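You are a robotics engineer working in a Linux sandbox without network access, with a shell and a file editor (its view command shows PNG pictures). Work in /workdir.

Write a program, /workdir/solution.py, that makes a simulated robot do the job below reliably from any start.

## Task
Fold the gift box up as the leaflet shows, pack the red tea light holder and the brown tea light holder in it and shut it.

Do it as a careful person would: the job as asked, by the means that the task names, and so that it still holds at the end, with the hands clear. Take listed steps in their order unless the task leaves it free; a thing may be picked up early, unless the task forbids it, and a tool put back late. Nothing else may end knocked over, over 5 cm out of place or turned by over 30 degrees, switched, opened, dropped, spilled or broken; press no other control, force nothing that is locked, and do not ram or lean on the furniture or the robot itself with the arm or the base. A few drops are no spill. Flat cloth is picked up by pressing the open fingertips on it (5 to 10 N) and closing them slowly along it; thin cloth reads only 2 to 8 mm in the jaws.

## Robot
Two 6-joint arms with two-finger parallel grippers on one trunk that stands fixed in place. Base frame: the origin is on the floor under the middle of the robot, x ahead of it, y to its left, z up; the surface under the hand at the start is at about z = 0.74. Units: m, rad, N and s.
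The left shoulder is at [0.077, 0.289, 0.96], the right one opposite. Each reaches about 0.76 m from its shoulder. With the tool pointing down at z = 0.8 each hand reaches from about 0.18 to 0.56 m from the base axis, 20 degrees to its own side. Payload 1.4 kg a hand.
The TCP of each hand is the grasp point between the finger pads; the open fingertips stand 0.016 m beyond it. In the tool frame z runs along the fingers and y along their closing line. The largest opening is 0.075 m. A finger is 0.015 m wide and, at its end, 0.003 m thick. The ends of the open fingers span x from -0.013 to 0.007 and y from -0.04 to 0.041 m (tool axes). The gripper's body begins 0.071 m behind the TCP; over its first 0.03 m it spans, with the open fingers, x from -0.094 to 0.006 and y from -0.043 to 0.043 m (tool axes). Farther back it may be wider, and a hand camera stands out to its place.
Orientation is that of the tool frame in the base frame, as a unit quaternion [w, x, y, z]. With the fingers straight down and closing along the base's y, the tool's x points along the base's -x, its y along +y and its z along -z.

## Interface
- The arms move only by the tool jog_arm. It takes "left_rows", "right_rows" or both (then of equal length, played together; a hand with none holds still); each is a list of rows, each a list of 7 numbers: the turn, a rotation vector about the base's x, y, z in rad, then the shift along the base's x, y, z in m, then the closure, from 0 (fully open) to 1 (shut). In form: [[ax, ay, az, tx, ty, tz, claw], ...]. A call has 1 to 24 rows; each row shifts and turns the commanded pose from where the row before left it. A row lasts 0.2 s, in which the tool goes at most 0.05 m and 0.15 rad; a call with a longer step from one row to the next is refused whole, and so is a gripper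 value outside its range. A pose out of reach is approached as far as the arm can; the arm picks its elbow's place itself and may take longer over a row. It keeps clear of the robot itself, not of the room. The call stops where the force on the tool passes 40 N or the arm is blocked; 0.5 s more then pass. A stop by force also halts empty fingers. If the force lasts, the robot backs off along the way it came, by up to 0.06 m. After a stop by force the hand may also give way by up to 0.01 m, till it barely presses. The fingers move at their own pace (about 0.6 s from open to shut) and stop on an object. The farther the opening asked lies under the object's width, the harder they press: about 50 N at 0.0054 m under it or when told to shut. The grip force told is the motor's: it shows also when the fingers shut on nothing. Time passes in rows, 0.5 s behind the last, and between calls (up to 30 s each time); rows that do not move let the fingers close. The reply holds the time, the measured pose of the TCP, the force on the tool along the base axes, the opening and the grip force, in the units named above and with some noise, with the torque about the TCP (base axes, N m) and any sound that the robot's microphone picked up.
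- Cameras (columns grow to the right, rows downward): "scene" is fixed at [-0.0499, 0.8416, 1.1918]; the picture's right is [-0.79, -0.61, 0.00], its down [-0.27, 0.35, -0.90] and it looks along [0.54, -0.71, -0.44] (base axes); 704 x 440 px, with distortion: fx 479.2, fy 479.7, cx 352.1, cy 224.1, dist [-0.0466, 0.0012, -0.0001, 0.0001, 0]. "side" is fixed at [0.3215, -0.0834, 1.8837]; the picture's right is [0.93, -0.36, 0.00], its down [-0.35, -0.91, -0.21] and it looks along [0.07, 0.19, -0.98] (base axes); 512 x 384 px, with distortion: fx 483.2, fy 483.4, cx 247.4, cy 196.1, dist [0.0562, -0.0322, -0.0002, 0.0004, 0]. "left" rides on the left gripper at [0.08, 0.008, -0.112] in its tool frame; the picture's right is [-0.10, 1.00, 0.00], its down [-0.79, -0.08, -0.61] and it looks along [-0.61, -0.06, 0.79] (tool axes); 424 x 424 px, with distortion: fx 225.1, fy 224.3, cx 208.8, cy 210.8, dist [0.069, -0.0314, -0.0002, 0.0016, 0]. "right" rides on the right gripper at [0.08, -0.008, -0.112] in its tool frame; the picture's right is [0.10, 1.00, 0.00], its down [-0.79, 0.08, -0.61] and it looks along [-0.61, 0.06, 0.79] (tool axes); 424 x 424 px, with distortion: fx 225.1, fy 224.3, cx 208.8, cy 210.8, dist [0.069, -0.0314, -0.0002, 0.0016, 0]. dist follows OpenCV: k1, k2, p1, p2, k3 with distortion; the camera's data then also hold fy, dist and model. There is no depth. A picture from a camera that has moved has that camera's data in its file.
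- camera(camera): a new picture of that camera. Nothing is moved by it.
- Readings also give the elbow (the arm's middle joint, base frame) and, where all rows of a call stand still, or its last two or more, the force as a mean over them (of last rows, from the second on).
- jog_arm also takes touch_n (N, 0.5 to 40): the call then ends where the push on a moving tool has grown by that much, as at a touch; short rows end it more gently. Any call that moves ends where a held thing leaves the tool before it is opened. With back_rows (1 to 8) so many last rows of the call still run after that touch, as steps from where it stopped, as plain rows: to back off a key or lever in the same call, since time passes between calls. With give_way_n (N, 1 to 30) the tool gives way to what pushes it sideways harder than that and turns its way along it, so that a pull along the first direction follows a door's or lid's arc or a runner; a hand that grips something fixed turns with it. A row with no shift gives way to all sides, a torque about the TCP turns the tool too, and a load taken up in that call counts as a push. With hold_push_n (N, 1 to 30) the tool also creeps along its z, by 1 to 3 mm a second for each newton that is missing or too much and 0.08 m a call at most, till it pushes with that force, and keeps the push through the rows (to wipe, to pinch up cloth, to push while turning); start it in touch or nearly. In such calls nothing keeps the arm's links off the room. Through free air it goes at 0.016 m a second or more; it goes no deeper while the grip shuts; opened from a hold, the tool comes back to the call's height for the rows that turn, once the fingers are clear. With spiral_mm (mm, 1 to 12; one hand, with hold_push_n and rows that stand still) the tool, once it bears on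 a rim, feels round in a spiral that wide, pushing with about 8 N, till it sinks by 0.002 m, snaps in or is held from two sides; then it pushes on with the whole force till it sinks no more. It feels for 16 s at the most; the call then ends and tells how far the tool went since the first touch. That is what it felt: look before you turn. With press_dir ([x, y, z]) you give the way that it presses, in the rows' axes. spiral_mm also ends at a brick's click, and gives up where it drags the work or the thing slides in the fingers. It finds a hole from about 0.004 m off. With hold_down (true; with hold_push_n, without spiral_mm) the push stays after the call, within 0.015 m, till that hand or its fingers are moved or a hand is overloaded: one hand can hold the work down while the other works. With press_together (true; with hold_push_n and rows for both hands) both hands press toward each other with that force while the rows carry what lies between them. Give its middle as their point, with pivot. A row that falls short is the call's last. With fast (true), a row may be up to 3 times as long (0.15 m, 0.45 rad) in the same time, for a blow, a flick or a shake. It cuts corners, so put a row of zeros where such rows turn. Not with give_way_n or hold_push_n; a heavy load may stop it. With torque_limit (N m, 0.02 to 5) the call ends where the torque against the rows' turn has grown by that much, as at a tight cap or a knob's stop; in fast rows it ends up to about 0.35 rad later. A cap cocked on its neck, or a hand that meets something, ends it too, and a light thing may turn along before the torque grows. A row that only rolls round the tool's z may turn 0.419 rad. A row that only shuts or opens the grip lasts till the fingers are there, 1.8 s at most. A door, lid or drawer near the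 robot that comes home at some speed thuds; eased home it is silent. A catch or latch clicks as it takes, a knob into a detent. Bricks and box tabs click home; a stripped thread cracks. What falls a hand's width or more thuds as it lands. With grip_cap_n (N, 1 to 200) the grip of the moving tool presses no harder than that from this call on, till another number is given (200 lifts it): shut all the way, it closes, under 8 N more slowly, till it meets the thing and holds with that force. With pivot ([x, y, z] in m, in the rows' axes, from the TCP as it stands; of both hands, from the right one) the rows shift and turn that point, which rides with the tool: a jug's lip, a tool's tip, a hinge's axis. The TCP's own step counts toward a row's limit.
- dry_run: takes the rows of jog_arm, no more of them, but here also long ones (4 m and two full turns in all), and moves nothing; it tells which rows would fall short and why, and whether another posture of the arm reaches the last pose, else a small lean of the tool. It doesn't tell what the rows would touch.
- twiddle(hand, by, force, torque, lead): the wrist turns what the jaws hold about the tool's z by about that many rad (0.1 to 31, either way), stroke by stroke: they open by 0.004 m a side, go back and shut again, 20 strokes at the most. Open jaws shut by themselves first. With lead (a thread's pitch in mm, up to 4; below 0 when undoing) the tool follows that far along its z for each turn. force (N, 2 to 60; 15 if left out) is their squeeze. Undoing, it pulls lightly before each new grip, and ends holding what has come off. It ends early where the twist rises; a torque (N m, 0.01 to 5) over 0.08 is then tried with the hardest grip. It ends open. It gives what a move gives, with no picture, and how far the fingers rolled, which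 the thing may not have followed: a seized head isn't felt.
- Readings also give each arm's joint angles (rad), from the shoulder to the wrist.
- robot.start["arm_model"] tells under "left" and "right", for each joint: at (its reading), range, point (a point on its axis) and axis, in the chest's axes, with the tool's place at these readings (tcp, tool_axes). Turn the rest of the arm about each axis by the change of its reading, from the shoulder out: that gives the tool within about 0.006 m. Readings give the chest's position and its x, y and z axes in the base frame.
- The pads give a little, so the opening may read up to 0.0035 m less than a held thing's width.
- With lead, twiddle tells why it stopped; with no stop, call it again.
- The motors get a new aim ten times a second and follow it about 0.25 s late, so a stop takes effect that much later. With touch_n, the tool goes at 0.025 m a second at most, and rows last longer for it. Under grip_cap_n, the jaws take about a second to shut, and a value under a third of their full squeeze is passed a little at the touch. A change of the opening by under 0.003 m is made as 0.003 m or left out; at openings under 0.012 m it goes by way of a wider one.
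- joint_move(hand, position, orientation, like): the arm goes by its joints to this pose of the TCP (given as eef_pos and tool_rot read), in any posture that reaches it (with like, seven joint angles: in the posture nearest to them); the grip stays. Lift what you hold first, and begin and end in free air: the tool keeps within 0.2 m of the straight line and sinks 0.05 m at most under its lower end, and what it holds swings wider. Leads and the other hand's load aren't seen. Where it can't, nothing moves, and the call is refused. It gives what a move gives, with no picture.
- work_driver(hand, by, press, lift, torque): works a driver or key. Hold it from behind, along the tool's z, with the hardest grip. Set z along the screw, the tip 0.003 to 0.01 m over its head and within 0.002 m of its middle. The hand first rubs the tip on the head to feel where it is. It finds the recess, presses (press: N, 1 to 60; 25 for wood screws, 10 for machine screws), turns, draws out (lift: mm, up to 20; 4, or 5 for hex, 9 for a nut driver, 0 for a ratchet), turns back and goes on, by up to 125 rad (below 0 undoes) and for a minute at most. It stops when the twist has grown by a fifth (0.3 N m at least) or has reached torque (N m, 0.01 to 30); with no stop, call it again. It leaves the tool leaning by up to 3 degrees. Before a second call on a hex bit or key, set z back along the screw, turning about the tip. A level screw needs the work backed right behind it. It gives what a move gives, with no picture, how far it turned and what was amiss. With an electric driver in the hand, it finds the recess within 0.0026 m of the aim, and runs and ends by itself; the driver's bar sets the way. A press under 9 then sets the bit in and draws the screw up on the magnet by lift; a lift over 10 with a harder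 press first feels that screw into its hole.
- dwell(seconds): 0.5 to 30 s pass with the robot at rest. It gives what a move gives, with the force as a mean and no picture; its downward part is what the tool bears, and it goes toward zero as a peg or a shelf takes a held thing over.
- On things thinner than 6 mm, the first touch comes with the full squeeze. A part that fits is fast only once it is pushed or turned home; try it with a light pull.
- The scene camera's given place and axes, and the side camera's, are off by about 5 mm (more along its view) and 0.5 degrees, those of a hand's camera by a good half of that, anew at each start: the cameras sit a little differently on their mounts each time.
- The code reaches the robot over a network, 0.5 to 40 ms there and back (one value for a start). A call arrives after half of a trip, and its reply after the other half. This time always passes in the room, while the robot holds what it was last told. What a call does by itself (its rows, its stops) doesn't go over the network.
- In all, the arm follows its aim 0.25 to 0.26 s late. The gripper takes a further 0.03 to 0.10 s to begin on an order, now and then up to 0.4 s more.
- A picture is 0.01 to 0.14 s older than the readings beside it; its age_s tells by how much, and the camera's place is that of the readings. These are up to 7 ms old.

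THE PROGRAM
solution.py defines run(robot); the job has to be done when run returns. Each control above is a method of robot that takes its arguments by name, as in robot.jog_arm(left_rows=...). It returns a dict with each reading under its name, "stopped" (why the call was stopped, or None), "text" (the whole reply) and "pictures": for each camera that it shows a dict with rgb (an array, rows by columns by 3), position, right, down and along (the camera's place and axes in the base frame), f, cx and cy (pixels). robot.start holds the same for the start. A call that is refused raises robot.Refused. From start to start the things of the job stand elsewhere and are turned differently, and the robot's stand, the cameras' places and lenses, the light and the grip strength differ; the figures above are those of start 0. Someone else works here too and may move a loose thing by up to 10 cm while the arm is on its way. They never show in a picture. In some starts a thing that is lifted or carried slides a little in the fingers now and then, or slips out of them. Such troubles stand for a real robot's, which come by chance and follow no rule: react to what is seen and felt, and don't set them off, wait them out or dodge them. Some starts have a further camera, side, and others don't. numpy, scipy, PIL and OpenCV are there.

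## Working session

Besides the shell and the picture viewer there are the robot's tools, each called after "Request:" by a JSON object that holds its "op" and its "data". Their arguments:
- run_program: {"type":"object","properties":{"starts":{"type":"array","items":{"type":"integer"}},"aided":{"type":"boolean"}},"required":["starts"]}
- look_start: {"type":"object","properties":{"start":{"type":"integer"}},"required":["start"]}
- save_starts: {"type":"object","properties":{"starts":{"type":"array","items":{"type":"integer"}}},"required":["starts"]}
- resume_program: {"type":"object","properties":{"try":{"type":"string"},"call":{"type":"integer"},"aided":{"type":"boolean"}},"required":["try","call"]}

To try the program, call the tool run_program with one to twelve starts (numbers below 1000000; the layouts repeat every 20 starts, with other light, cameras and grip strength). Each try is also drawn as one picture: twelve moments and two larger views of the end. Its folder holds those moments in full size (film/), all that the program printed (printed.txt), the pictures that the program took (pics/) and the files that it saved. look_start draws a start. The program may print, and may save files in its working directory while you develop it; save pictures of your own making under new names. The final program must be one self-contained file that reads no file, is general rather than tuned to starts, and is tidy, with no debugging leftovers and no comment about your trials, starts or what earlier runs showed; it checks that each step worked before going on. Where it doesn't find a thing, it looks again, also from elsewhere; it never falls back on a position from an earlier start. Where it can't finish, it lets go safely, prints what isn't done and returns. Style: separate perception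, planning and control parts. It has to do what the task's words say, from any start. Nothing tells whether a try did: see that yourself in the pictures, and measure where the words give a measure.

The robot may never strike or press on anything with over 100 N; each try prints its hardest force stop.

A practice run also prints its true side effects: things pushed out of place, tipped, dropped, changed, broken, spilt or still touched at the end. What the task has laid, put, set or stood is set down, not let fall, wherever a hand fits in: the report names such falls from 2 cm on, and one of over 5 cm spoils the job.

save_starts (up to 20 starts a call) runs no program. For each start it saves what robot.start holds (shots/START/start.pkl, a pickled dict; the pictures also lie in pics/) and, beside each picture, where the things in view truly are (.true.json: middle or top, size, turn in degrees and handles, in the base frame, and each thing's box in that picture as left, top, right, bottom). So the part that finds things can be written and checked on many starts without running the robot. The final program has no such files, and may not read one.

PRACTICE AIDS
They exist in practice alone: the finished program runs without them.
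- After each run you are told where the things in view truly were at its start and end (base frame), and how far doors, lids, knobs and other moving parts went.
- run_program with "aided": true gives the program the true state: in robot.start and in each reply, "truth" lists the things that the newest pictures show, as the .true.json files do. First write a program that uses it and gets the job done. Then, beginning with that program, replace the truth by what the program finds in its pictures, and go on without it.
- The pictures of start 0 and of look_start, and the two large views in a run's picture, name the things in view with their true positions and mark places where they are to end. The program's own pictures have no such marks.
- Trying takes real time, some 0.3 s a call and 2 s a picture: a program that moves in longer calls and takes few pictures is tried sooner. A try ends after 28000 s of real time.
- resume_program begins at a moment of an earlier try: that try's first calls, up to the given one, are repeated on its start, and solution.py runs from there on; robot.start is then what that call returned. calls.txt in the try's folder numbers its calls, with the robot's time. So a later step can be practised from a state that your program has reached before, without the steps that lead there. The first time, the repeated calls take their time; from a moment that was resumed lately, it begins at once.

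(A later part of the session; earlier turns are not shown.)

View /workdir/runs/122_start171/film.png

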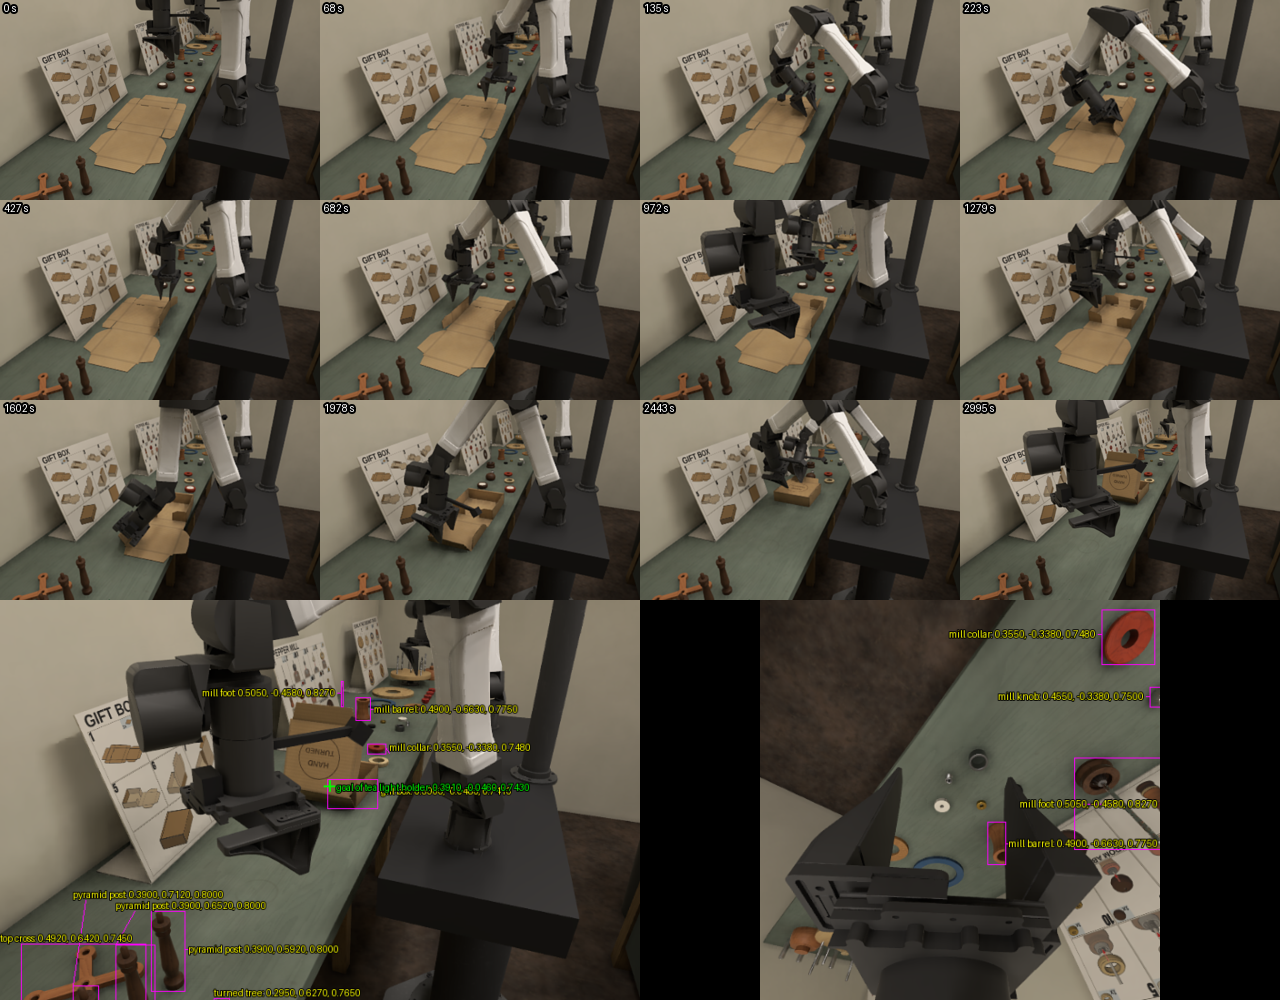

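```bash
cd /workdir; ls runs/122_start171/pics | grep png | tail -66 | tr '\n' ' '; echo; ls runs/122_start168/pics | grep png | tail -20 | tr '\n' ' '; cat tools/mont.py
```

```text
491_right.png 496_left.png 511_left.png 513_left.png 515_left.png 523_left.png 525_left.png 531_right.png 563_left.png 567_left.png 574_left.png 576_left.png 582_right.png 607_right.png 618_left.png 620_left.png 632_left.png 634_left.png 648_left.png 651_left.png 663_left.png 665_left.png 679_left.png 681_left.png 683_left.png 692_left.png 695_left.png 706_left.png 708_left.png 723_left.png 725_left.png 738_left.png 740_left.png 753_left.png 755_left.png 770_left.png 772_left.png 774_left.png 786_left.png 788_left.png 801_left.png 803_left.png 805_left.png 812_left.png 815_right.png 822_left.png 832_left.png 845_left.png 847_right.png 850_left.png 853_left.png 857_left.png 873_left.png 875_right.png 878_right.png 882_right.png 885_right.png 901_left.png 905_right.png 911_left.png 922_right.png 943_right.png 963_right.png 983_right.png 997_left.png 999_left.png 
883_left.png 886_left.png 894_left.png 897_right.png 902_left.png 910_left.png 920_left.png 923_right.png 926_right.png 929_right.png 931_right.png 944_left.png 946_right.png 949_right.png 953_right.png 955_right.png 968_right.png 970_right.png 974_left.png 985_right.png import sys, cv2, numpy as np
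def mont(files, out, cols, scale=1.0, labels=None):
    ims=[cv2.imread(f) if isinstance(f,str) else f for f in files]
    ims=[cv2.resize(i,None,fx=scale,fy=scale,interpolation=cv2.INTER_AREA if scale<1 else cv2.INTER_CUBIC) for i in ims]
    h=max(i.shape[0] for i in ims); w=max(i.shape[1] for i in ims)
    rows=(len(ims)+cols-1)//cols
    M=np.zeros((rows*h,cols*w,3),np.uint8)
    for k,i in enumerate(ims):
        i=i.copy()
        if labels: cv2.putText(i,str(labels[k]),(4,16),0,0.5,(0,255,255),1)
        M[k//cols*h:k//cols*h+i.shape[0],k%cols*w:k%cols*w+i.shape[1]]=i
    cv2.imwrite(out,M)
if __name__=='__main__':
    fs=sys.argv[4:]
    mont(fs,sys.argv[1],int(sys.argv[2]),float(sys.argv[3]),[f.split('/')[-1][:-4] for f in fs])
```

```bash
cd /workdir; P=runs/122_start171/pics; F=$(ls $P | grep png | sort -n | awk -F_ '$1>=873 && $1<=1062' | sed "s|^|$P/|"); python3 tools/mont.py view/m171.png 6 0.62 $F; python3 tools/mont.py view/m168.png 3 0.8 runs/122_start168/pics/926_right.png runs/122_start168/pics/929_right.png runs/122_start168/pics/$(ls runs/122_start168/pics | grep png | sort -n | tail -1); sed -n 850,940p runs/122_start171/calls.txt | cut -c1-150 | grep -vE "jog_arm$" | head -30
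```

```text
850 2214.8 s camera
858 2232.3 s dwell
861 2235.7 s camera
882 2257.1 s camera
902 2276.0 s camera
922 2295.0 s camera
930 2319.8 s dwell
935 2337.1 s camera
937 2340.1 s camera
939 2357.2 s camera
```

View /workdir/view/m171.png

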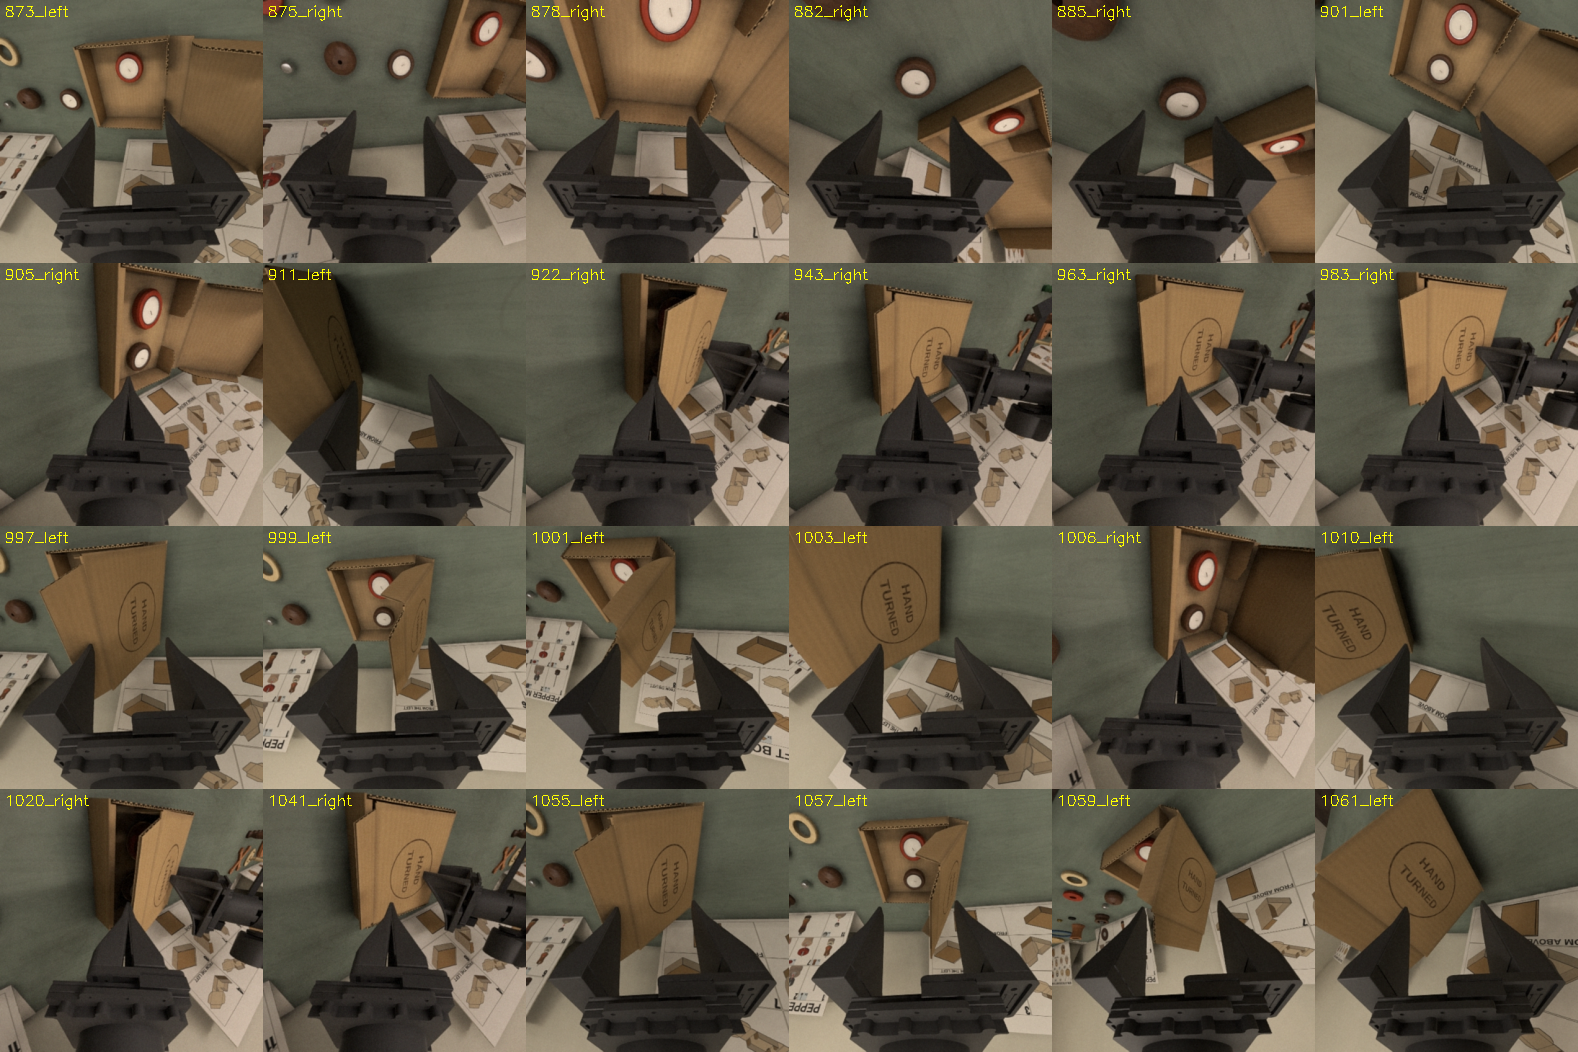

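View /workdir/view/m168.png

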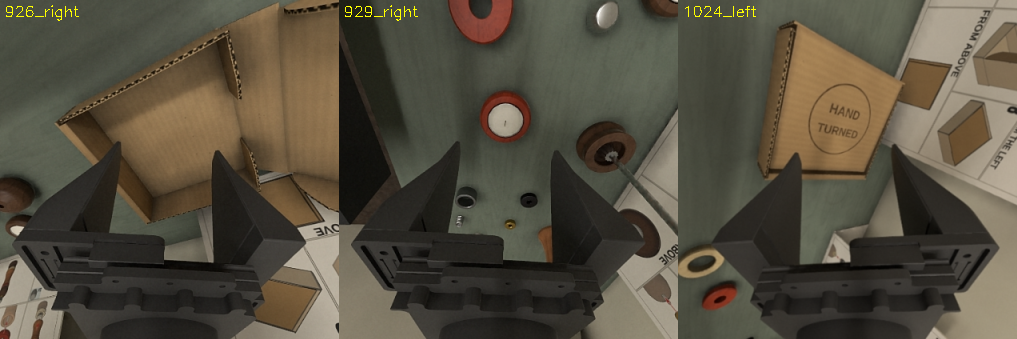

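```bash
cd /workdir; P=runs/122_start168/pics; python3 tools/mont.py view/m168.png 3 0.8 $P/970_right.png $P/974_left.png $P/1024_left.png; grep -n "class Tuck" -A50 src/50_planning.py; grep -n "class Straddle" -A62 src/50_planning.py; cp dev/whole.py solution.py
```

```text
634:class Tuck:
635-    """Shut fingers stop the box from the front, then push the flap in over the front wall.
636-
637-    Points are in the frame of the back wall's crease.
638-    """
639-
640-    flip: int
641-    pitch: float
642-    along: float
643-    roll: float
644-
645-    GAPE = 21.5     # the angle by which the lid is open when the flap just passes over the front wall
646-
647-    def aim(self, site, tip, push=0.0):
648-        return tip_aim(site, (tip[0], self.along, tip[1]), attitude(self.flip, self.roll, self.pitch), 0.0,
649-                       force=(push, 0, 0))
650-
651-    def stop(self, site, push=0.0, back_off=0.0):
652-        return self.aim(site, (-167.5 - back_off, 36), push)
653-
654-    def on_flap(self, site, gape, angle, push=0.0, back_off=0.0):
655-        way = 180 - gape + angle
656-        tip = LID_HINGE + polar(LID_LENGTH, 180 - gape) + polar(28, way) + polar(4 + back_off, way - 90)
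657-        return self.aim(site, tip, push)
658-
659-    def clear(self, site):
660-        return self.on_flap(site, 25, 60, 0, 22)
661-
662-    def on_lid(self, site, height, press=0.0):
663-        aim = self.aim(site, (22 - LID_LENGTH, LID_HINGE[1] + HALF_CARD + height))
664-        return replace(aim, force=-press * Z)
665-
666-
667-def tuck_options(planner):
668-    site, options = BLANK.crease_frame(planner.tracker.panel_poses(), "back wall"), []
669-    for flip, pitch, along, roll in product((1, -1), (0, -12, 12, -24, 24), (0, -25, 25), (40,)):
670-        tuck = Tuck(flip, pitch, along, roll)
671-        aims = [tuck.stop(site, 0, 15).raised(60), tuck.stop(site, 3), tuck.clear(site),
672-                tuck.on_flap(site, 18, 112, 5), tuck.on_lid(site, 0, 8)]
673-        options.append(Option(tuck, aims, abs(pitch) / 100 + abs(along) / 400))
674-    return options
675-
676-
677-@dataclass
678-class Grasp:
679-    """The jaws lie across a holder whose underside is at `foot`, the fingertips level with that."""
680-
681-    foot: np.ndarray
682-    yaw: float
683-    pitch: float
684-    slanted: bool
589:class Straddle:
590-    """One finger swings the lid down while the other comes to back the box from behind.
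591-
592-    Points are in the frame of the back wall's crease; `gape` is the angle by which the lid is open.
593-    """
594-
595-    flip: int
596-    pitch: float
597-    along: float
598-    roll: float
599-
600-    LEVER = 58.0
601-
602-    def aim(self, site, tip, opening=OPEN, force=(0, 0)):
603-        return tip_aim(site, (tip[0], self.along, tip[1]), attitude(self.flip, self.roll, self.pitch), opening,
604-                       -self.flip, (force[0], 0, force[1]))
605-
606-    def on_lid(self, site, gape, press=0.0, backing=None):
607-        tip = LID_HINGE + polar(self.LEVER, 180 - gape) + polar(HALF_CARD + 1, 90 - gape)
608-        opening = OPEN if backing is None else (HALF_CARD - tip[0]) / np.cos(np.radians(self.roll))
609-        return self.aim(site, tip, opening, polar(press, 270 - gape) - (backing or 0, 0))
610-
611-    def behind(self, site, tracker):
612-        wall = min(tracker.angle("back wall"), 43)
613-        hinge, slope = polar(LID_HINGE[1], wall), np.tan(np.radians(wall + np.clip(tracker.angle("lid"), 0, 6)))
614-        return self.aim(site, (min(hinge[0] + (112 - hinge[1]) / max(slope, 0.5) + 16, 160), 112))
615-
616-    def course(self, site, tracker):
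617-        """Aims that swing the lid down. A lid that is already bent is pushed level, or its wings jam on the ears."""
618-        if tracker.angle("lid") > 27:
619-            return [self.aim(site, (x, 78), OPEN, (-3, 0)) for x in (50, 20, 0, -17, -34, -50)]
620-        return [self.on_lid(site, gape, 3) for gape in (110, 90, 75, 60, 45, 35, 28)]
621-
622-
623-def straddle_options(planner):
624-    site, options = BLANK.crease_frame(planner.tracker.panel_poses(), "back wall"), []
625-    for flip, pitch, along, roll in product((1, -1), (0, -12, 12, -24, 24), (0, -30, 30), (-32,)):
626-        straddle = Straddle(flip, pitch, along, roll)
627-        aims = [straddle.behind(site, planner.tracker), straddle.on_lid(site, 90, 2), straddle.on_lid(site, 25, 3, 4),
628-                straddle.on_lid(site, 0, 5)]
629-        options.append(Option(straddle, aims, abs(pitch) / 100 + abs(along) / 400))
630-    return options
631-
632-
633-@dataclass
634-class Tuck:
635-    """Shut fingers stop the box from the front, then push the flap in over the front wall.
636-
637-    Points are in the frame of the back wall's crease.
638-    """
639-
640-    flip: int
641-    pitch: float
642-    along: float
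643-    roll: float
644-
645-    GAPE = 21.5     # the angle by which the lid is open when the flap just passes over the front wall
646-
647-    def aim(self, site, tip, push=0.0):
648-        return tip_aim(site, (tip[0], self.along, tip[1]), attitude(self.flip, self.roll, self.pitch), 0.0,
649-                       force=(push, 0, 0))
650-
651-    def stop(self, site, push=0.0, back_off=0.0):
```

View /workdir/view/m168.png

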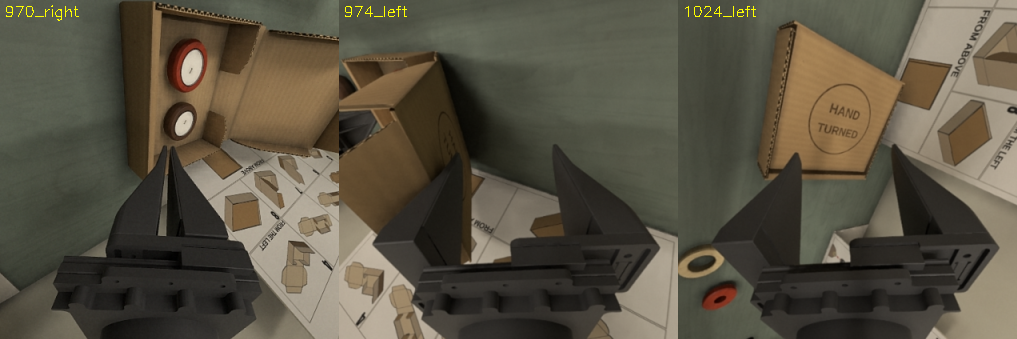

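Request:
{"op": "run_program", "data": {"starts": [171,151,131,137], "aided": true}}

```text
start 171: the program ran to its end; ended at 2111 s after 798 calls; force stops 0; side effects: none; picture: runs/123_start171/film.png
truly, at the start (base frame, m): gift box middle [0.389, 0.175, 0.741], turned 4.0 degrees; tea light holder middle [0.292, -0.126, 0.749], turned 93.0 degrees; gift box inside top [0.389, 0.177, 0.743], turned 4.0 degrees; tea light holder middle [0.441, -0.124, 0.749], turned 115.0 degrees; mill collar middle [0.355, -0.338, 0.748], turned -90.0 degrees; gift box left side middle [0.279, 0.168, 0.741], turned to 0.0 degrees (shut 90.0, open 0.0); gift box left back ear middle [0.272, 0.273, 0.741], turned to 0.0 degrees (shut 90.0, open 0.0); gift box left front ear middle [0.286, 0.06, 0.741], turned to -0.0 degrees (shut 90.0, open 0.0); gift box back wall middle [0.382, 0.281, 0.741], turned to -0.0 degrees (shut 90.0, open 0.0); mill knob middle [0.455, -0.338, 0.75], turned -90.0 degrees; maple band middle [0.325, -0.243, 0.746], turned -90.0 degrees; gift box front wall middle [0.397, 0.07, 0.741], turned to -0.0 degrees (shut 90.0, open 0.0); mill foot middle [0.505, -0.458, 0.827], turned -90.0 degrees; gift box wall top middle [0.398, 0.043, 0.741], turned to -0.0 degrees (shut 90.0, open 0.0); mill head middle [0.435, -0.243, 0.759], turned -90.0 degrees; gift box left lid wing middle [0.274, 0.377, 0.741], turned to 0.0 degrees (shut 90.0, open 0.0)
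truly, at the end (base frame, m): gift box middle [0.391, 0.035, 0.741], turned 0.0 degrees; tea light holder middle [0.349, 0.037, 0.752], turned 127.0 degrees; gift box inside top [0.391, 0.036, 0.743], turned 0.0 degrees; tea light holder middle [0.432, 0.036, 0.752], turned 71.0 degrees; gift box lid middle [0.391, 0.04, 0.786], turned to 92.9 degrees (shut 90.0, open 0.0); gift box left lid wing middle [0.31, 0.038, 0.768], turned to 93.8 degrees (shut 90.0, open 0.0); gift box wall top middle [0.391, -0.044, 0.789], turned to 91.8 degrees (shut 90.0, open 0.0); gift box left side middle [0.304, 0.035, 0.766], turned to 89.5 degrees (shut 90.0, open 0.0); gift box left back ear middle [0.332, 0.113, 0.766], turned to 89.6 degrees (shut 90.0, open 0.0); gift box back wall middle [0.391, 0.116, 0.766], turned to 89.6 degrees (shut 90.0, open 0.0); gift box inner wall middle [0.391, -0.04, 0.766], turned to 87.3 degrees (shut 90.0, open 0.0); gift box lid flap middle [0.391, -0.036, 0.763], turned to 87.2 degrees (shut 90.0, open 0.0); gift box left front ear middle [0.333, -0.043, 0.766], turned to 89.6 degrees (shut 90.0, open 0.0); gift box front wall middle [0.391, -0.047, 0.766], turned to 89.4 degrees (shut 90.0, open 0.0); gift box right side middle [0.478, 0.034, 0.766], turned to 89.9 degrees (shut 90.0, open 0.0); gift box right front ear middle [0.448, -0.044, 0.766], turned to 89.6 degrees (shut 90.0, open 0.0)
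truly, parts that move: gift box left side turns from 90 (shut) to 0 (open) degrees: 0 at the start, 0 to 146.6 on the way, 89.5 at the end; gift box left back ear turns from 90 (shut) to 0 (open) degrees: 0 at the start, -27.9 to 147.5 on the way, 89.6 at the end; gift box left front ear turns from 90 (shut) to 0 (open) degrees: -0 at the start, -27.9 to 139.3 on the way, 89.6 at the end; gift box back wall turns from 90 (shut) to 0 (open) degrees: -0 at the start, -1.4 to 90.5 on the way, 89.6 at the end; gift box front wall turns from 90 (shut) to 0 (open) degrees: -0 at the start, -0.1 to 90.8 on the way, 89.4 at the end; gift box wall top turns from 90 (shut) to 0 (open) degrees: -0 at the start, -0.1 to 113.6 on the way, 91.8 at the end; gift box left lid wing turns from 90 (shut) to 0 (open) degrees: 0 at the start, 0 to 156.7 on the way, 93.8 at the end; gift box inner wall turns from 90 (shut) to 0 (open) degrees: 0 at the start, 0 to 104.3 on the way, 87.3 at the end

start 151: the program ran to its end; ended at 2212 s after 824 calls; force stops 0; side effects: none; picture: runs/123_start151/film.png
truly, at the start (base frame, m): gift box middle [0.389, 0.175, 0.741], turned 4.0 degrees; tea light holder middle [0.292, -0.126, 0.749], turned 93.0 degrees; gift box inside top [0.389, 0.177, 0.743], turned 4.0 degrees; tea light holder middle [0.441, -0.124, 0.749], turned 115.0 degrees; gift box left side middle [0.279, 0.168, 0.741], turned to 0.0 degrees (shut 90.0, open 0.0); gift box back wall middle [0.382, 0.281, 0.741], turned to -0.0 degrees (shut 90.0, open 0.0); gift box left back ear middle [0.272, 0.273, 0.741], turned to 0.0 degrees (shut 90.0, open 0.0); gift box front wall middle [0.397, 0.07, 0.741], turned to -0.0 degrees (shut 90.0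, open 0.0); gift box left front ear middle [0.286, 0.06, 0.741], turned to -0.0 degrees (shut 90.0, open 0.0); gift box right side middle [0.5, 0.183, 0.741], turned to 0.0 degrees (shut 90.0, open 0.0); gift box wall top middle [0.398, 0.043, 0.741], turned to -0.0 degrees (shut 90.0, open 0.0); gift box right back ear middle [0.492, 0.288, 0.741], turned to 0.0 degrees (shut 90.0, open 0.0); mill collar middle [0.355, -0.338, 0.748], turned -90.0 degrees; gift box lid middle [0.375, 0.381, 0.741], turned to 0.0 degrees (shut 90.0, open 0.0); gift box left lid wing middle [0.274, 0.377, 0.741], turned to 0.0 degrees (shut 90.0, open 0.0); gift box inner wall middle [0.4, 0.016, 0.741], turned to 0.0 degrees (shut 90.0, open 0.0)
truly, at the end (base frame, m): gift box middle [0.302, -0.003, 0.741], turned -14.0 degrees; tea light holder middle [0.334, -0.002, 0.752], turned 168.0 degrees; gift box inside top [0.302, -0.002, 0.743], turned -14.0 degrees; tea light holder middle [0.266, 0.005, 0.752], turned 26.0 degrees; gift box right back ear middle [0.379, 0.058, 0.765], turned to 89.4 degrees (shut 90.0, open 0.0); gift box back wall middle [0.322, 0.077, 0.766], turned to 87.6 degrees (shut 90.0, open 0.0); gift box lid middle [0.304, 0.004, 0.786], turned to 94.9 degrees (shut 90.0, open 0.0); gift box right lid wing middle [0.381, -0.019, 0.768], turned to 94.5 degrees (shut 90.0, open 0.0); gift box left back ear middle [0.263, 0.088, 0.766], turned to 89.4 degrees (shut 90.0, open 0.0); gift box right side middle [0.386, -0.025, 0.766], turned to 90.0 degrees (shut 90.0, open 0.0); gift box left lid wing middle [0.224, 0.022, 0.768], turned to 91.3 degrees (shut 90.0, open 0.0); gift box wall top middle [0.282, -0.079, 0.789], turned to 94.4 degrees (shut 90.0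, open 0.0); gift box left side middle [0.218, 0.018, 0.766], turned to 89.7 degrees (shut 90.0, open 0.0); gift box lid flap middle [0.284, -0.071, 0.763], turned to 84.7 degrees (shut 90.0, open 0.0); gift box right front ear middle [0.338, -0.093, 0.766], turned to 89.6 degrees (shut 90.0, open 0.0); gift box inner wall middle [0.283, -0.076, 0.765], turned to 84.7 degrees (shut 90.0, open 0.0)
truly, parts that move: gift box left side turns from 90 (shut) to 0 (open) degrees: 0 at the start, 0 to 142.8 on the way, 89.7 at the end; gift box back wall turns from 90 (shut) to 0 (open) degrees: -0 at the start, -1.5 to 90.5 on the way, 87.6 at the end; gift box left back ear turns from 90 (shut) to 0 (open) degrees: 0 at the start, -18.8 to 146.9 on the way, 89.4 at the end; gift box front wall turns from 90 (shut) to 0 (open) degrees: -0 at the start, -0.1 to 90.8 on the way, 89.4 at the end; gift box left front ear turns from 90 (shut) to 0 (open) degrees: -0 at the start, -18.8 to 138.9 on the way, 89.6 at the end; gift box right side turns from 90 (shut) to 0 (open) degrees: 0 at the start, 0 to 154.3 on the way, 90 at the end; gift box wall top turns from 90 (shut) to 0 (open) degrees: -0 at the start, -0.1 to 112.1 on the way, 94.4 at the end; gift box right back ear turns from 90 (shut) to 0 (open) degrees: 0 at the start, -57.7 to 147 on the way, 89.4 at the end

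start 131: the program ran to its end; ended at 2312 s after 853 calls; force stops 0; side effects: none; picture: runs/123_start131/film.png
truly, at the start (base frame, m): gift box middle [0.389, 0.175, 0.741], turned 4.0 degrees; tea light holder middle [0.292, -0.126, 0.749], turned 93.0 degrees; gift box inside top [0.389, 0.177, 0.743], turned 4.0 degrees; tea light holder middle [0.441, -0.124, 0.749], turned 115.0 degrees; gift box back wall middle [0.382, 0.281, 0.741], turned to -0.0 degrees (shut 90.0, open 0.0); gift box left back ear middle [0.272, 0.273, 0.741], turned to 0.0 degrees (shut 90.0, open 0.0); gift box left side middle [0.279, 0.168, 0.741], turned to 0.0 degrees (shut 90.0, open 0.0); gift box inner wall middle [0.4, 0.016, 0.741], turned to 0.0 degrees (shut 90.0, open 0.0); gift box lid middle [0.375, 0.381, 0.741], turned to 0.0 degrees (shut 90.0, open 0.0); maple band middle [0.325, -0.243, 0.746], turned -90.0 degrees; gift box right back ear middle [0.492, 0.288, 0.741], turned to 0.0 degrees (shut 90.0, open 0.0); gift box wall top middle [0.398, 0.043, 0.741], turned to -0.0 degrees (shut 90.0, open 0.0); gift box left front ear middle [0.286, 0.06, 0.741], turned to -0.0 degrees (shut 90.0, open 0.0); gift box left lid wing middle [0.274, 0.377, 0.741], turned to 0.0 degrees (shut 90.0, open 0.0); gift box right side middle [0.5, 0.183, 0.741], turned to 0.0 degrees (shut 90.0, open 0.0); mill head middle [0.435, -0.243, 0.759], turned -90.0 degrees
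truly, at the end (base frame, m): gift box middle [0.393, 0.039, 0.741], turned 0.0 degrees; tea light holder middle [0.352, 0.039, 0.752], turned 33.0 degrees; gift box inside top [0.393, 0.041, 0.743], turned 0.0 degrees; tea light holder middle [0.425, 0.041, 0.752], turned -5.0 degrees; gift box lid middle [0.393, 0.046, 0.786], turned to 94.7 degrees (shut 90.0, open 0.0); gift box left lid wing middle [0.312, 0.045, 0.768], turned to 92.6 degrees (shut 90.0, open 0.0); gift box left side middle [0.306, 0.04, 0.766], turned to 90.1 degrees (shut 90.0, open 0.0); gift box wall top middle [0.392, -0.039, 0.789], turned to 94.8 degrees (shut 90.0, open 0.0); gift box left front ear middle [0.335, -0.039, 0.765], turned to 89.6 degrees (shut 90.0, open 0.0); gift box left back ear middle [0.334, 0.118, 0.765], turned to 89.4 degrees (shut 90.0, open 0.0); gift box lid flap middle [0.392, -0.031, 0.764], turned to 84.9 degrees (shut 90.0, open 0.0); gift box inner wall middle [0.392, -0.035, 0.765], turned to 84.3 degrees (shut 90.0, open 0.0); gift box front wall middle [0.392, -0.042, 0.766], turned to 89.4 degrees (shut 90.0, open 0.0); gift box back wall middle [0.393, 0.122, 0.766], turned to 87.5 degrees (shut 90.0, open 0.0); gift box right front ear middle [0.45, -0.039, 0.766], turned to 89.6 degrees (shut 90.0, open 0.0); gift box right lid wing middle [0.473, 0.044, 0.768], turned to 94.0 degrees (shut 90.0, open 0.0)
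truly, parts that move: gift box back wall turns from 90 (shut) to 0 (open) degrees: -0 at the start, -1.2 to 90.5 on the way, 87.5 at the end; gift box left back ear turns from 90 (shut) to 0 (open) degrees: 0 at the start, -40.1 to 147 on the way, 89.4 at the end; gift box left side turns from 90 (shut) to 0 (open) degrees: 0 at the start, 0 to 149.4 on the way, 90.1 at the end; gift box inner wall turns from 90 (shut) to 0 (open) degrees: 0 at the start, -0.1 to 109.2 on the way, 84.3 at the end; gift box lid turns from 90 (shut) to 0 (open) degrees: 0 at the start, -0.5 to 94.7 on the way, 94.7 at the end; gift box right back ear turns from 90 (shut) to 0 (open) degrees: 0 at the start, -37.2 to 147.6 on the way, 89.4 at the end; gift box wall top turns from 90 (shut) to 0 (open) degrees: -0 at the start, -0.1 to 118.2 on the way, 94.8 at the end; gift box left front ear turns from 90 (shut) to 0 (open) degrees: -0 at the start, -40.2 to 140.1 on the way, 89.6 at the end

start 137: the program ran to its end; ended at 2085 s after 793 calls; force stops 0; side effects: none; picture: runs/123_start137/film.png
truly, at the start (base frame, m): gift box middle [0.377, -0.007, 0.741], turned 18.0 degrees; tea light holder middle [0.337, -0.318, 0.749], turned 89.0 degrees; gift box inside top [0.377, -0.005, 0.743], turned 18.0 degrees; tea light holder middle [0.532, -0.251, 0.749], turned -24.0 degrees; gift box left back ear middle [0.24, 0.06, 0.741], turned to 0.0 degrees (shut 90.0, open 0.0); gift box back wall middle [0.345, 0.094, 0.741], turned to -0.0 degrees (shut 90.0, open 0.0); gift box left side middle [0.272, -0.041, 0.741], turned to 0.0 degrees (shut 90.0, open 0.0); gift box left lid wing middle [0.218, 0.162, 0.741], turned to 0.0 degrees (shut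 90.0, open 0.0); gift box lid middle [0.314, 0.19, 0.741], turned to -0.0 degrees (shut 90.0, open 0.0); gift box right back ear middle [0.45, 0.127, 0.741], turned to 0.0 degrees (shut 90.0, open 0.0); gift box left front ear middle [0.305, -0.143, 0.741], turned to -0.0 degrees (shut 90.0, open 0.0); gift box right lid wing middle [0.409, 0.223, 0.741], turned to 0.0 degrees (shut 90.0, open 0.0); gift box right side middle [0.483, 0.027, 0.741], turned to 0.0 degrees (shut 90.0, open 0.0); maple band middle [0.325, -0.393, 0.746], turned -90.0 degrees; gift box front wall middle [0.41, -0.108, 0.741], turned to -0.0 degrees (shut 90.0, open 0.0); gift box lid flap middle [0.285, 0.281, 0.741], turned to 0.0 degrees (shut 90.0, open 0.0)
truly, at the end (base frame, m): gift box middle [0.431, -0.033, 0.741], turned 0.0 degrees; tea light holder middle [0.395, -0.032, 0.752], turned -31.0 degrees; gift box inside top [0.431, -0.031, 0.743], turned 0.0 degrees; tea light holder middle [0.467, -0.031, 0.752], turned 67.0 degrees; gift box back wall middle [0.431, 0.05, 0.766], turned to 87.5 degrees (shut 90.0, open 0.0); gift box lid middle [0.431, -0.026, 0.787], turned to 94.6 degrees (shut 90.0, open 0.0); gift box left back ear middle [0.372, 0.046, 0.766], turned to 89.4 degrees (shut 90.0, open 0.0); gift box right side middle [0.518, -0.033, 0.766], turned to 89.7 degrees (shut 90.0, open 0.0); gift box leaflet middle [0.633, 0.065, 0.887], turned -91.0 degrees; gift box left lid wing middle [0.351, -0.028, 0.768], turned to 93.9 degrees (shut 90.0, open 0.0); gift box left side middle [0.345, -0.032, 0.766], turned to 89.7 degrees (shut 90.0, open 0.0); gift box wall top middle [0.431, -0.111, 0.789], turned to 91.3 degrees (shut 90.0, open 0.0); gift box lid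 flap middle [0.431, -0.103, 0.764], turned to 85.0 degrees (shut 90.0, open 0.0); gift box inner wall middle [0.431, -0.107, 0.766], turned to 87.8 degrees (shut 90.0, open 0.0); mill collar middle [0.355, -0.488, 0.748], turned -90.0 degrees; gift box front wall middle [0.431, -0.114, 0.766], turned to 89.4 degrees (shut 90.0, open 0.0)
truly, parts that move: gift box left back ear turns from 90 (shut) to 0 (open) degrees: 0 at the start, -25.8 to 146.2 on the way, 89.4 at the end; gift box back wall turns from 90 (shut) to 0 (open) degrees: -0 at the start, -0.8 to 90.5 on the way, 87.5 at the end; gift box left side turns from 90 (shut) to 0 (open) degrees: 0 at the start, 0 to 145.3 on the way, 89.7 at the end; gift box left lid wing turns from 90 (shut) to 0 (open) degrees: 0 at the start, 0 to 158.8 on the way, 93.9 at the end; gift box lid turns from 90 (shut) to 0 (open) degrees: -0 at the start, -0.9 to 94.6 on the way, 94.6 at the end; gift box right back ear turns from 90 (shut) to 0 (open) degrees: 0 at the start, -27.4 to 147.6 on the way, 89.4 at the end; gift box left front ear turns from 90 (shut) to 0 (open) degrees: -0 at the start, -25.8 to 139.7 on the way, 89.6 at the end; gift box right lid wing turns from 90 (shut) to 0 (open) degrees: 0 at the start, 0 to 159.5 on the way, 95.1 at the end
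```

```bash
cd /workdir; cat dev/graft.py dev/peek.py; sed -n '/MARK H2/,$p' runs/123_start171/out.txt | cut -c1-190 | sed -E 's/ (I|T|F|RF|LF|LB|RB|L|R)[0-9]+\??//g'
```

```text
import sys;sys.path.insert(0,'/workdir/dev')
from harness import *
def graft(robot,ck):
    j=begin(robot,ck);b=j.body;b.reply=robot.start;b.command={s:b.read_pose(s) for s in SIDES};b.holding={}
    b.wanted_opening={s:b.opening(s) for s in SIDES}
    return j
import sys;sys.path.insert(0,'/workdir/dev')
from harness import *
def run(robot):
    for cam in ('right','left','scene'):
        r=robot.camera(camera=cam);cv2.imwrite(f'peek_{cam}.png',r['pictures'][cam]['rgb'][...,::-1])
        print({SH[k]:v for k,v in tangles(r.get('truth')).items()},[(t['centre'],t['yaw'],t['tilt']) for t in r['truth'] if t['name']=='gift box'])
    print({k:v for k,v in r.items() if k.startswith('right')})
739 === MARK H2 t 1989 B43 LW94 D6 P66 RW95 (393, 36, 0, -1.0, 0)
739 plan left 1.0 Straddle(flip=1, pitch=0, along=0, roll=-32) Tuck(flip=1, pitch=0, along=0, roll=40) | l [ 34.8  49.2 192.2] F[0 0 0] f1 w75 g0 | B43 LW94 D
742   look r q0.76/0.96 j[ 0 -2  2] LF=83~(90) R=86(90) RF=79(90) err [-10  -1   1]
747   look l q0.84/0.92 j[-1  2  3] D=-1(6) LF=83~(90) RF=79(90) err [-10  -2   1]
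748 gape l[-10  93 109] F[ 0 -1 -1] f6 w75 r[-10 -85  37] F[0 1 1] f2 w0 B80 LW94 D10 P66 RW95 (393, 37, 0, -1.0, 0)
749 gape l[-11  74 109] F[ 0 -1 -1] f3 w75 r[-10 -85  36] F[0 1 1] f1 w0 B89 LW94 D11 P66? RW95 (393, 37, 0, -1.0, 0)
750 gape l[-10  63 107] F[ 0 -2 -2] f3 w75 r[-10 -85  36] F[0 1 1] f1 w0 B90 LW94 D19 P66? RW95 (393, 37, 0, -1.0, 0)
751 gape l[-10  52 102] F[ 0 -4 -3] f2 w75 r[-10 -85  36] F[0 1 1] f2 w0 B90 LW94 D30 P66? RW95 (393, 37, 0, -1.0, 0)
752 gape l[-10  39  93] F[ 0 -3 -4] f3 w75 r[-10 -85  36] F[0 1 1] f2 w0 B90 LW94 D45 P66 RW95 (393, 37, 0, -1.0, 0)
753 gape l[-10  32  85] F[ 0 -2 -3] f3 w75 r[-10 -85  36] F[0 1 1] f1 w0 B90 LW94 D55 P66 RW95 (393, 37, 0, -1.0, 0)
754 gape l[-10  28  79] F[ 0 -2 -3] f4 w75 r[-10 -85  36] F[0 1 1] f0 w0 B90 LW94 D61 P66 RW95 (393, 37, 0, -1.0, 0)
756 backed l[-9 29 71] F[ 0 -2 -3] f3 w59 r[-10 -85  36] F[0 1 1] f2 w0 B90 LW94 D70 P66 RW95 (393, 37, 0, -1.0, 0)
758   look r q0.81/0.96 j[ 1 -3  0] D=72~(70) LF=83~(90?) R=86(90) RF=79(90) err [-11   2   1]
762 push 19.0 70 l[-9 24 74] F[ 0 -1 -3] f2 w59 r[-10 -82  76] F[0 0 0] f4 w0 B90 LW94 D70 P72 RW95 (393, 37, 0, -1.0, 0)
763 push 19.0 85 l[-10  24  73] F[ 0 -1 -2] f2 w59 r[-11 -79  71] F[0 0 0] f4 w0 B90 LW94 D71 P82 RW95 (393, 37, 0, -1.0, 0)
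764 push 19.0 100 l[-10  24  73] F[ 0 -1 -2] f8 w59 r[-12 -73  64] F[0 1 0] f5 w0 B90 LW94 D71 P96 RW95 (393, 37, 0, -1.0, 0)
765 push 19.0 112 l[-10  25  73] F[ 0 -1 -2] f2 w59 r[-11 -67  64] F[0 2 0] f4 w0 B90 LW94 D71 P106 RW95 (393, 37, 0, -1.0, 0)
766 push 19.0 112 l[-10  25  73] F[ 0 -2 -2] f4 w59 r[ -9 -66  65] F[0 3 0] f3 w0 B90 LW94 D71 P109 RW95 (393, 37, 0, -1.0, 0)
767 down 0.3 0 l[-9 25 73] F[ 0 -3 -3] f5 w59 r[ -9 -65  65] F[0 3 0] f6 w0 B89 LW94 D71 P110 RW95 (393, 37, 0, -1.0, 0)
768 down 0.6 0 l[-10  25  72] F[ 1 -5 -5] f6 w59 r[ -9 -64  63] F[0 1 2] f2 w0 B89 LW94 D72 P111 RW95 (393, 37, 0, -1.0, 0)
769 down 0.9 0 l[-10  24  72] F[ 1 -7 -7] f9 w60 r[ -9 -66  62] F[-1  0  3] f1 w0 B90 LW94 D72 P111 RW95 (393, 37, 0, -1.0, 0)
770 down 1 0 l[-9 24 68] F[  2  -8 -10] f13 w60 r[-11 -67  61] F[0 1 2] f4 w0 B90 LW94 D76 P111 RW95 (393, 36, 0, -1.0, 0)
771 down 1 0 l[-9 24 66] F[  2  -9 -12] f15 w60 r[-11 -68  59] F[0 1 3] f7 w0 B90 LW94 D78 P110 RW95 (393, 36, 0, -1.0, 0)
772 down 1 2.5 l[-9 24 64] F[  2  -9 -13] f18 w60 r[-12 -71  58] F[0 1 3] f7 w0 B90 LW94 D80 P106 RW95 (393, 36, 0, -1.0, 0)
773 down 1 5 l[-9 24 54] F[ 1 -5 -9] f10 w59 r[-11 -65  64] F[0 0 2] f4 w0 B90 LW94? D92 P88 RW95 (394, 34, 0, -1.0, 0)
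774 down 1 7.5 l[-9 25 54] F[ 0 -3 -6] f5 w59 r[-10 -61  70] F[ 0 -1  1] f2 w0 B90 LW94? D92 P88 RW95 (394, 33, 0, -1.0, 0)
775 down 1 10 l[-8 26 54] F[-1  0 -5] f5 w59 r[-11 -68  66] F[ 0 -2  1] f8 w0 B90 LW94? D92 P88 RW95 (394, 33, 0, -1.0, 0)
776 down 1 13 l[-7 26 54] F[-1  0 -3] f4 w59 r[ -6 -78  63] F[ 0 -1  1] f5 w0 B90 LW94? D92 P88 RW95 (391, 35, 0, 0.0, 0)
778   look r q0.77/0.98 j[-2  4  1] D=94~(93) LF=99~(90?) err [-8  1  0]
781 press 15 l[-8 26 54] F[-1  1 -3] f3 w59 r[ -8 -48  63] F[ 0 -1  1] f3 w0 B90 LW94? D93 P87 RW95 (391, 35, 0, 0.0, 0)
782 press 5 l[-8 26 54] F[-1  1 -3] f3 w59 r[-11 -47  54] F[ 0 -1  2] f3 w0 B90 LW94? D93 P87 RW95 (391, 35, 0, 0.0, 0)
783 press 1 l[-8 26 54] F[-1  1 -3] f3 w59 r[ -9 -47  50] F[ 0 -1  2] f2 w0 B90 LW94? D93 P87 RW95 (391, 35, 0, 0.0, 0)
784 press 1 l[-8 26 54] F[-1  1 -3] f2 w59 r[ -8 -47  50] F[ 0 -1  2] f1 w0 B90 LW94? D93 P87 RW95 (391, 35, 0, 0.0, 0)
786 held l[ -6  57 102] F[0 0 0] f2 w75 r[ -8 -47  50] F[ 0 -1  2] f1 w0 B90 LW94? D93 P87 RW95 (391, 35, 0, 0.0, 0)
793   look l q0.22/0.38 j[0 0 0] B=43(90) D=6~(93) P=50~(87) LF=99~(90?) err [-8  1  0]
793   look l q0.06/0.38 j[0 0 0] B=45(90) D=18~(93) P=50~(87) LF=99~(90?) err [-8  1  0]
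793   look l q0.08/0.44 j[0 0 0] B=47(90) D=28~(93) P=50~(87) LF=99~(90?) err [-8  1  0]
793   look l q0.66/0.75 j[-2  3 -3] B=42~(90) D=53~(93) P=60~(87) LF=76~(90?) err [-6 -2  0]
793   look l q0.49/0.74 j[0 0 0] B=50(90) D=44~(93) P=50~(87) LF=99~(90?) err [-8  1  0]
793   look l q0.53/0.74 j[0 0 0] B=52(90) D=52~(93) P=50~(87) LF=99~(90?) err [-8  1  0]
793   look l q0.27/0.70 j[0 0 0] B=55(90) D=59~(93) P=50~(87) LF=99~(90?) err [-8  1  0]
793   look l q0.91/0.98 j[-1  3 -1] LF=76~(90?) R=85(90) err [-7 -2  0]
793   look l q0.93/0.98 j[-2  3 -1] D=86(93) P=87~(87) LF=75~(90?) R=86(90) err [-7 -2  0]
795   look l q0.87/0.98 j[ 1  1 -1] D=87~(93) P=89~(87) LF=74~(90?) LB=82~(90) R=86(90) RB=83(90) err [-7 -3  0]
797   look l q0.89/0.97 j[-1  0  2] D=89(93) P=89~(87) LF=77~(90) LB=80~(90) RB=83(90) err [-7 -3  0]
797 === MARK D t 2109 B90 LW94 D93 P87 RW95 (391, 35, 0, 0.0, 0)
wall 891 MB 425 clock 2109.4 n 798
```

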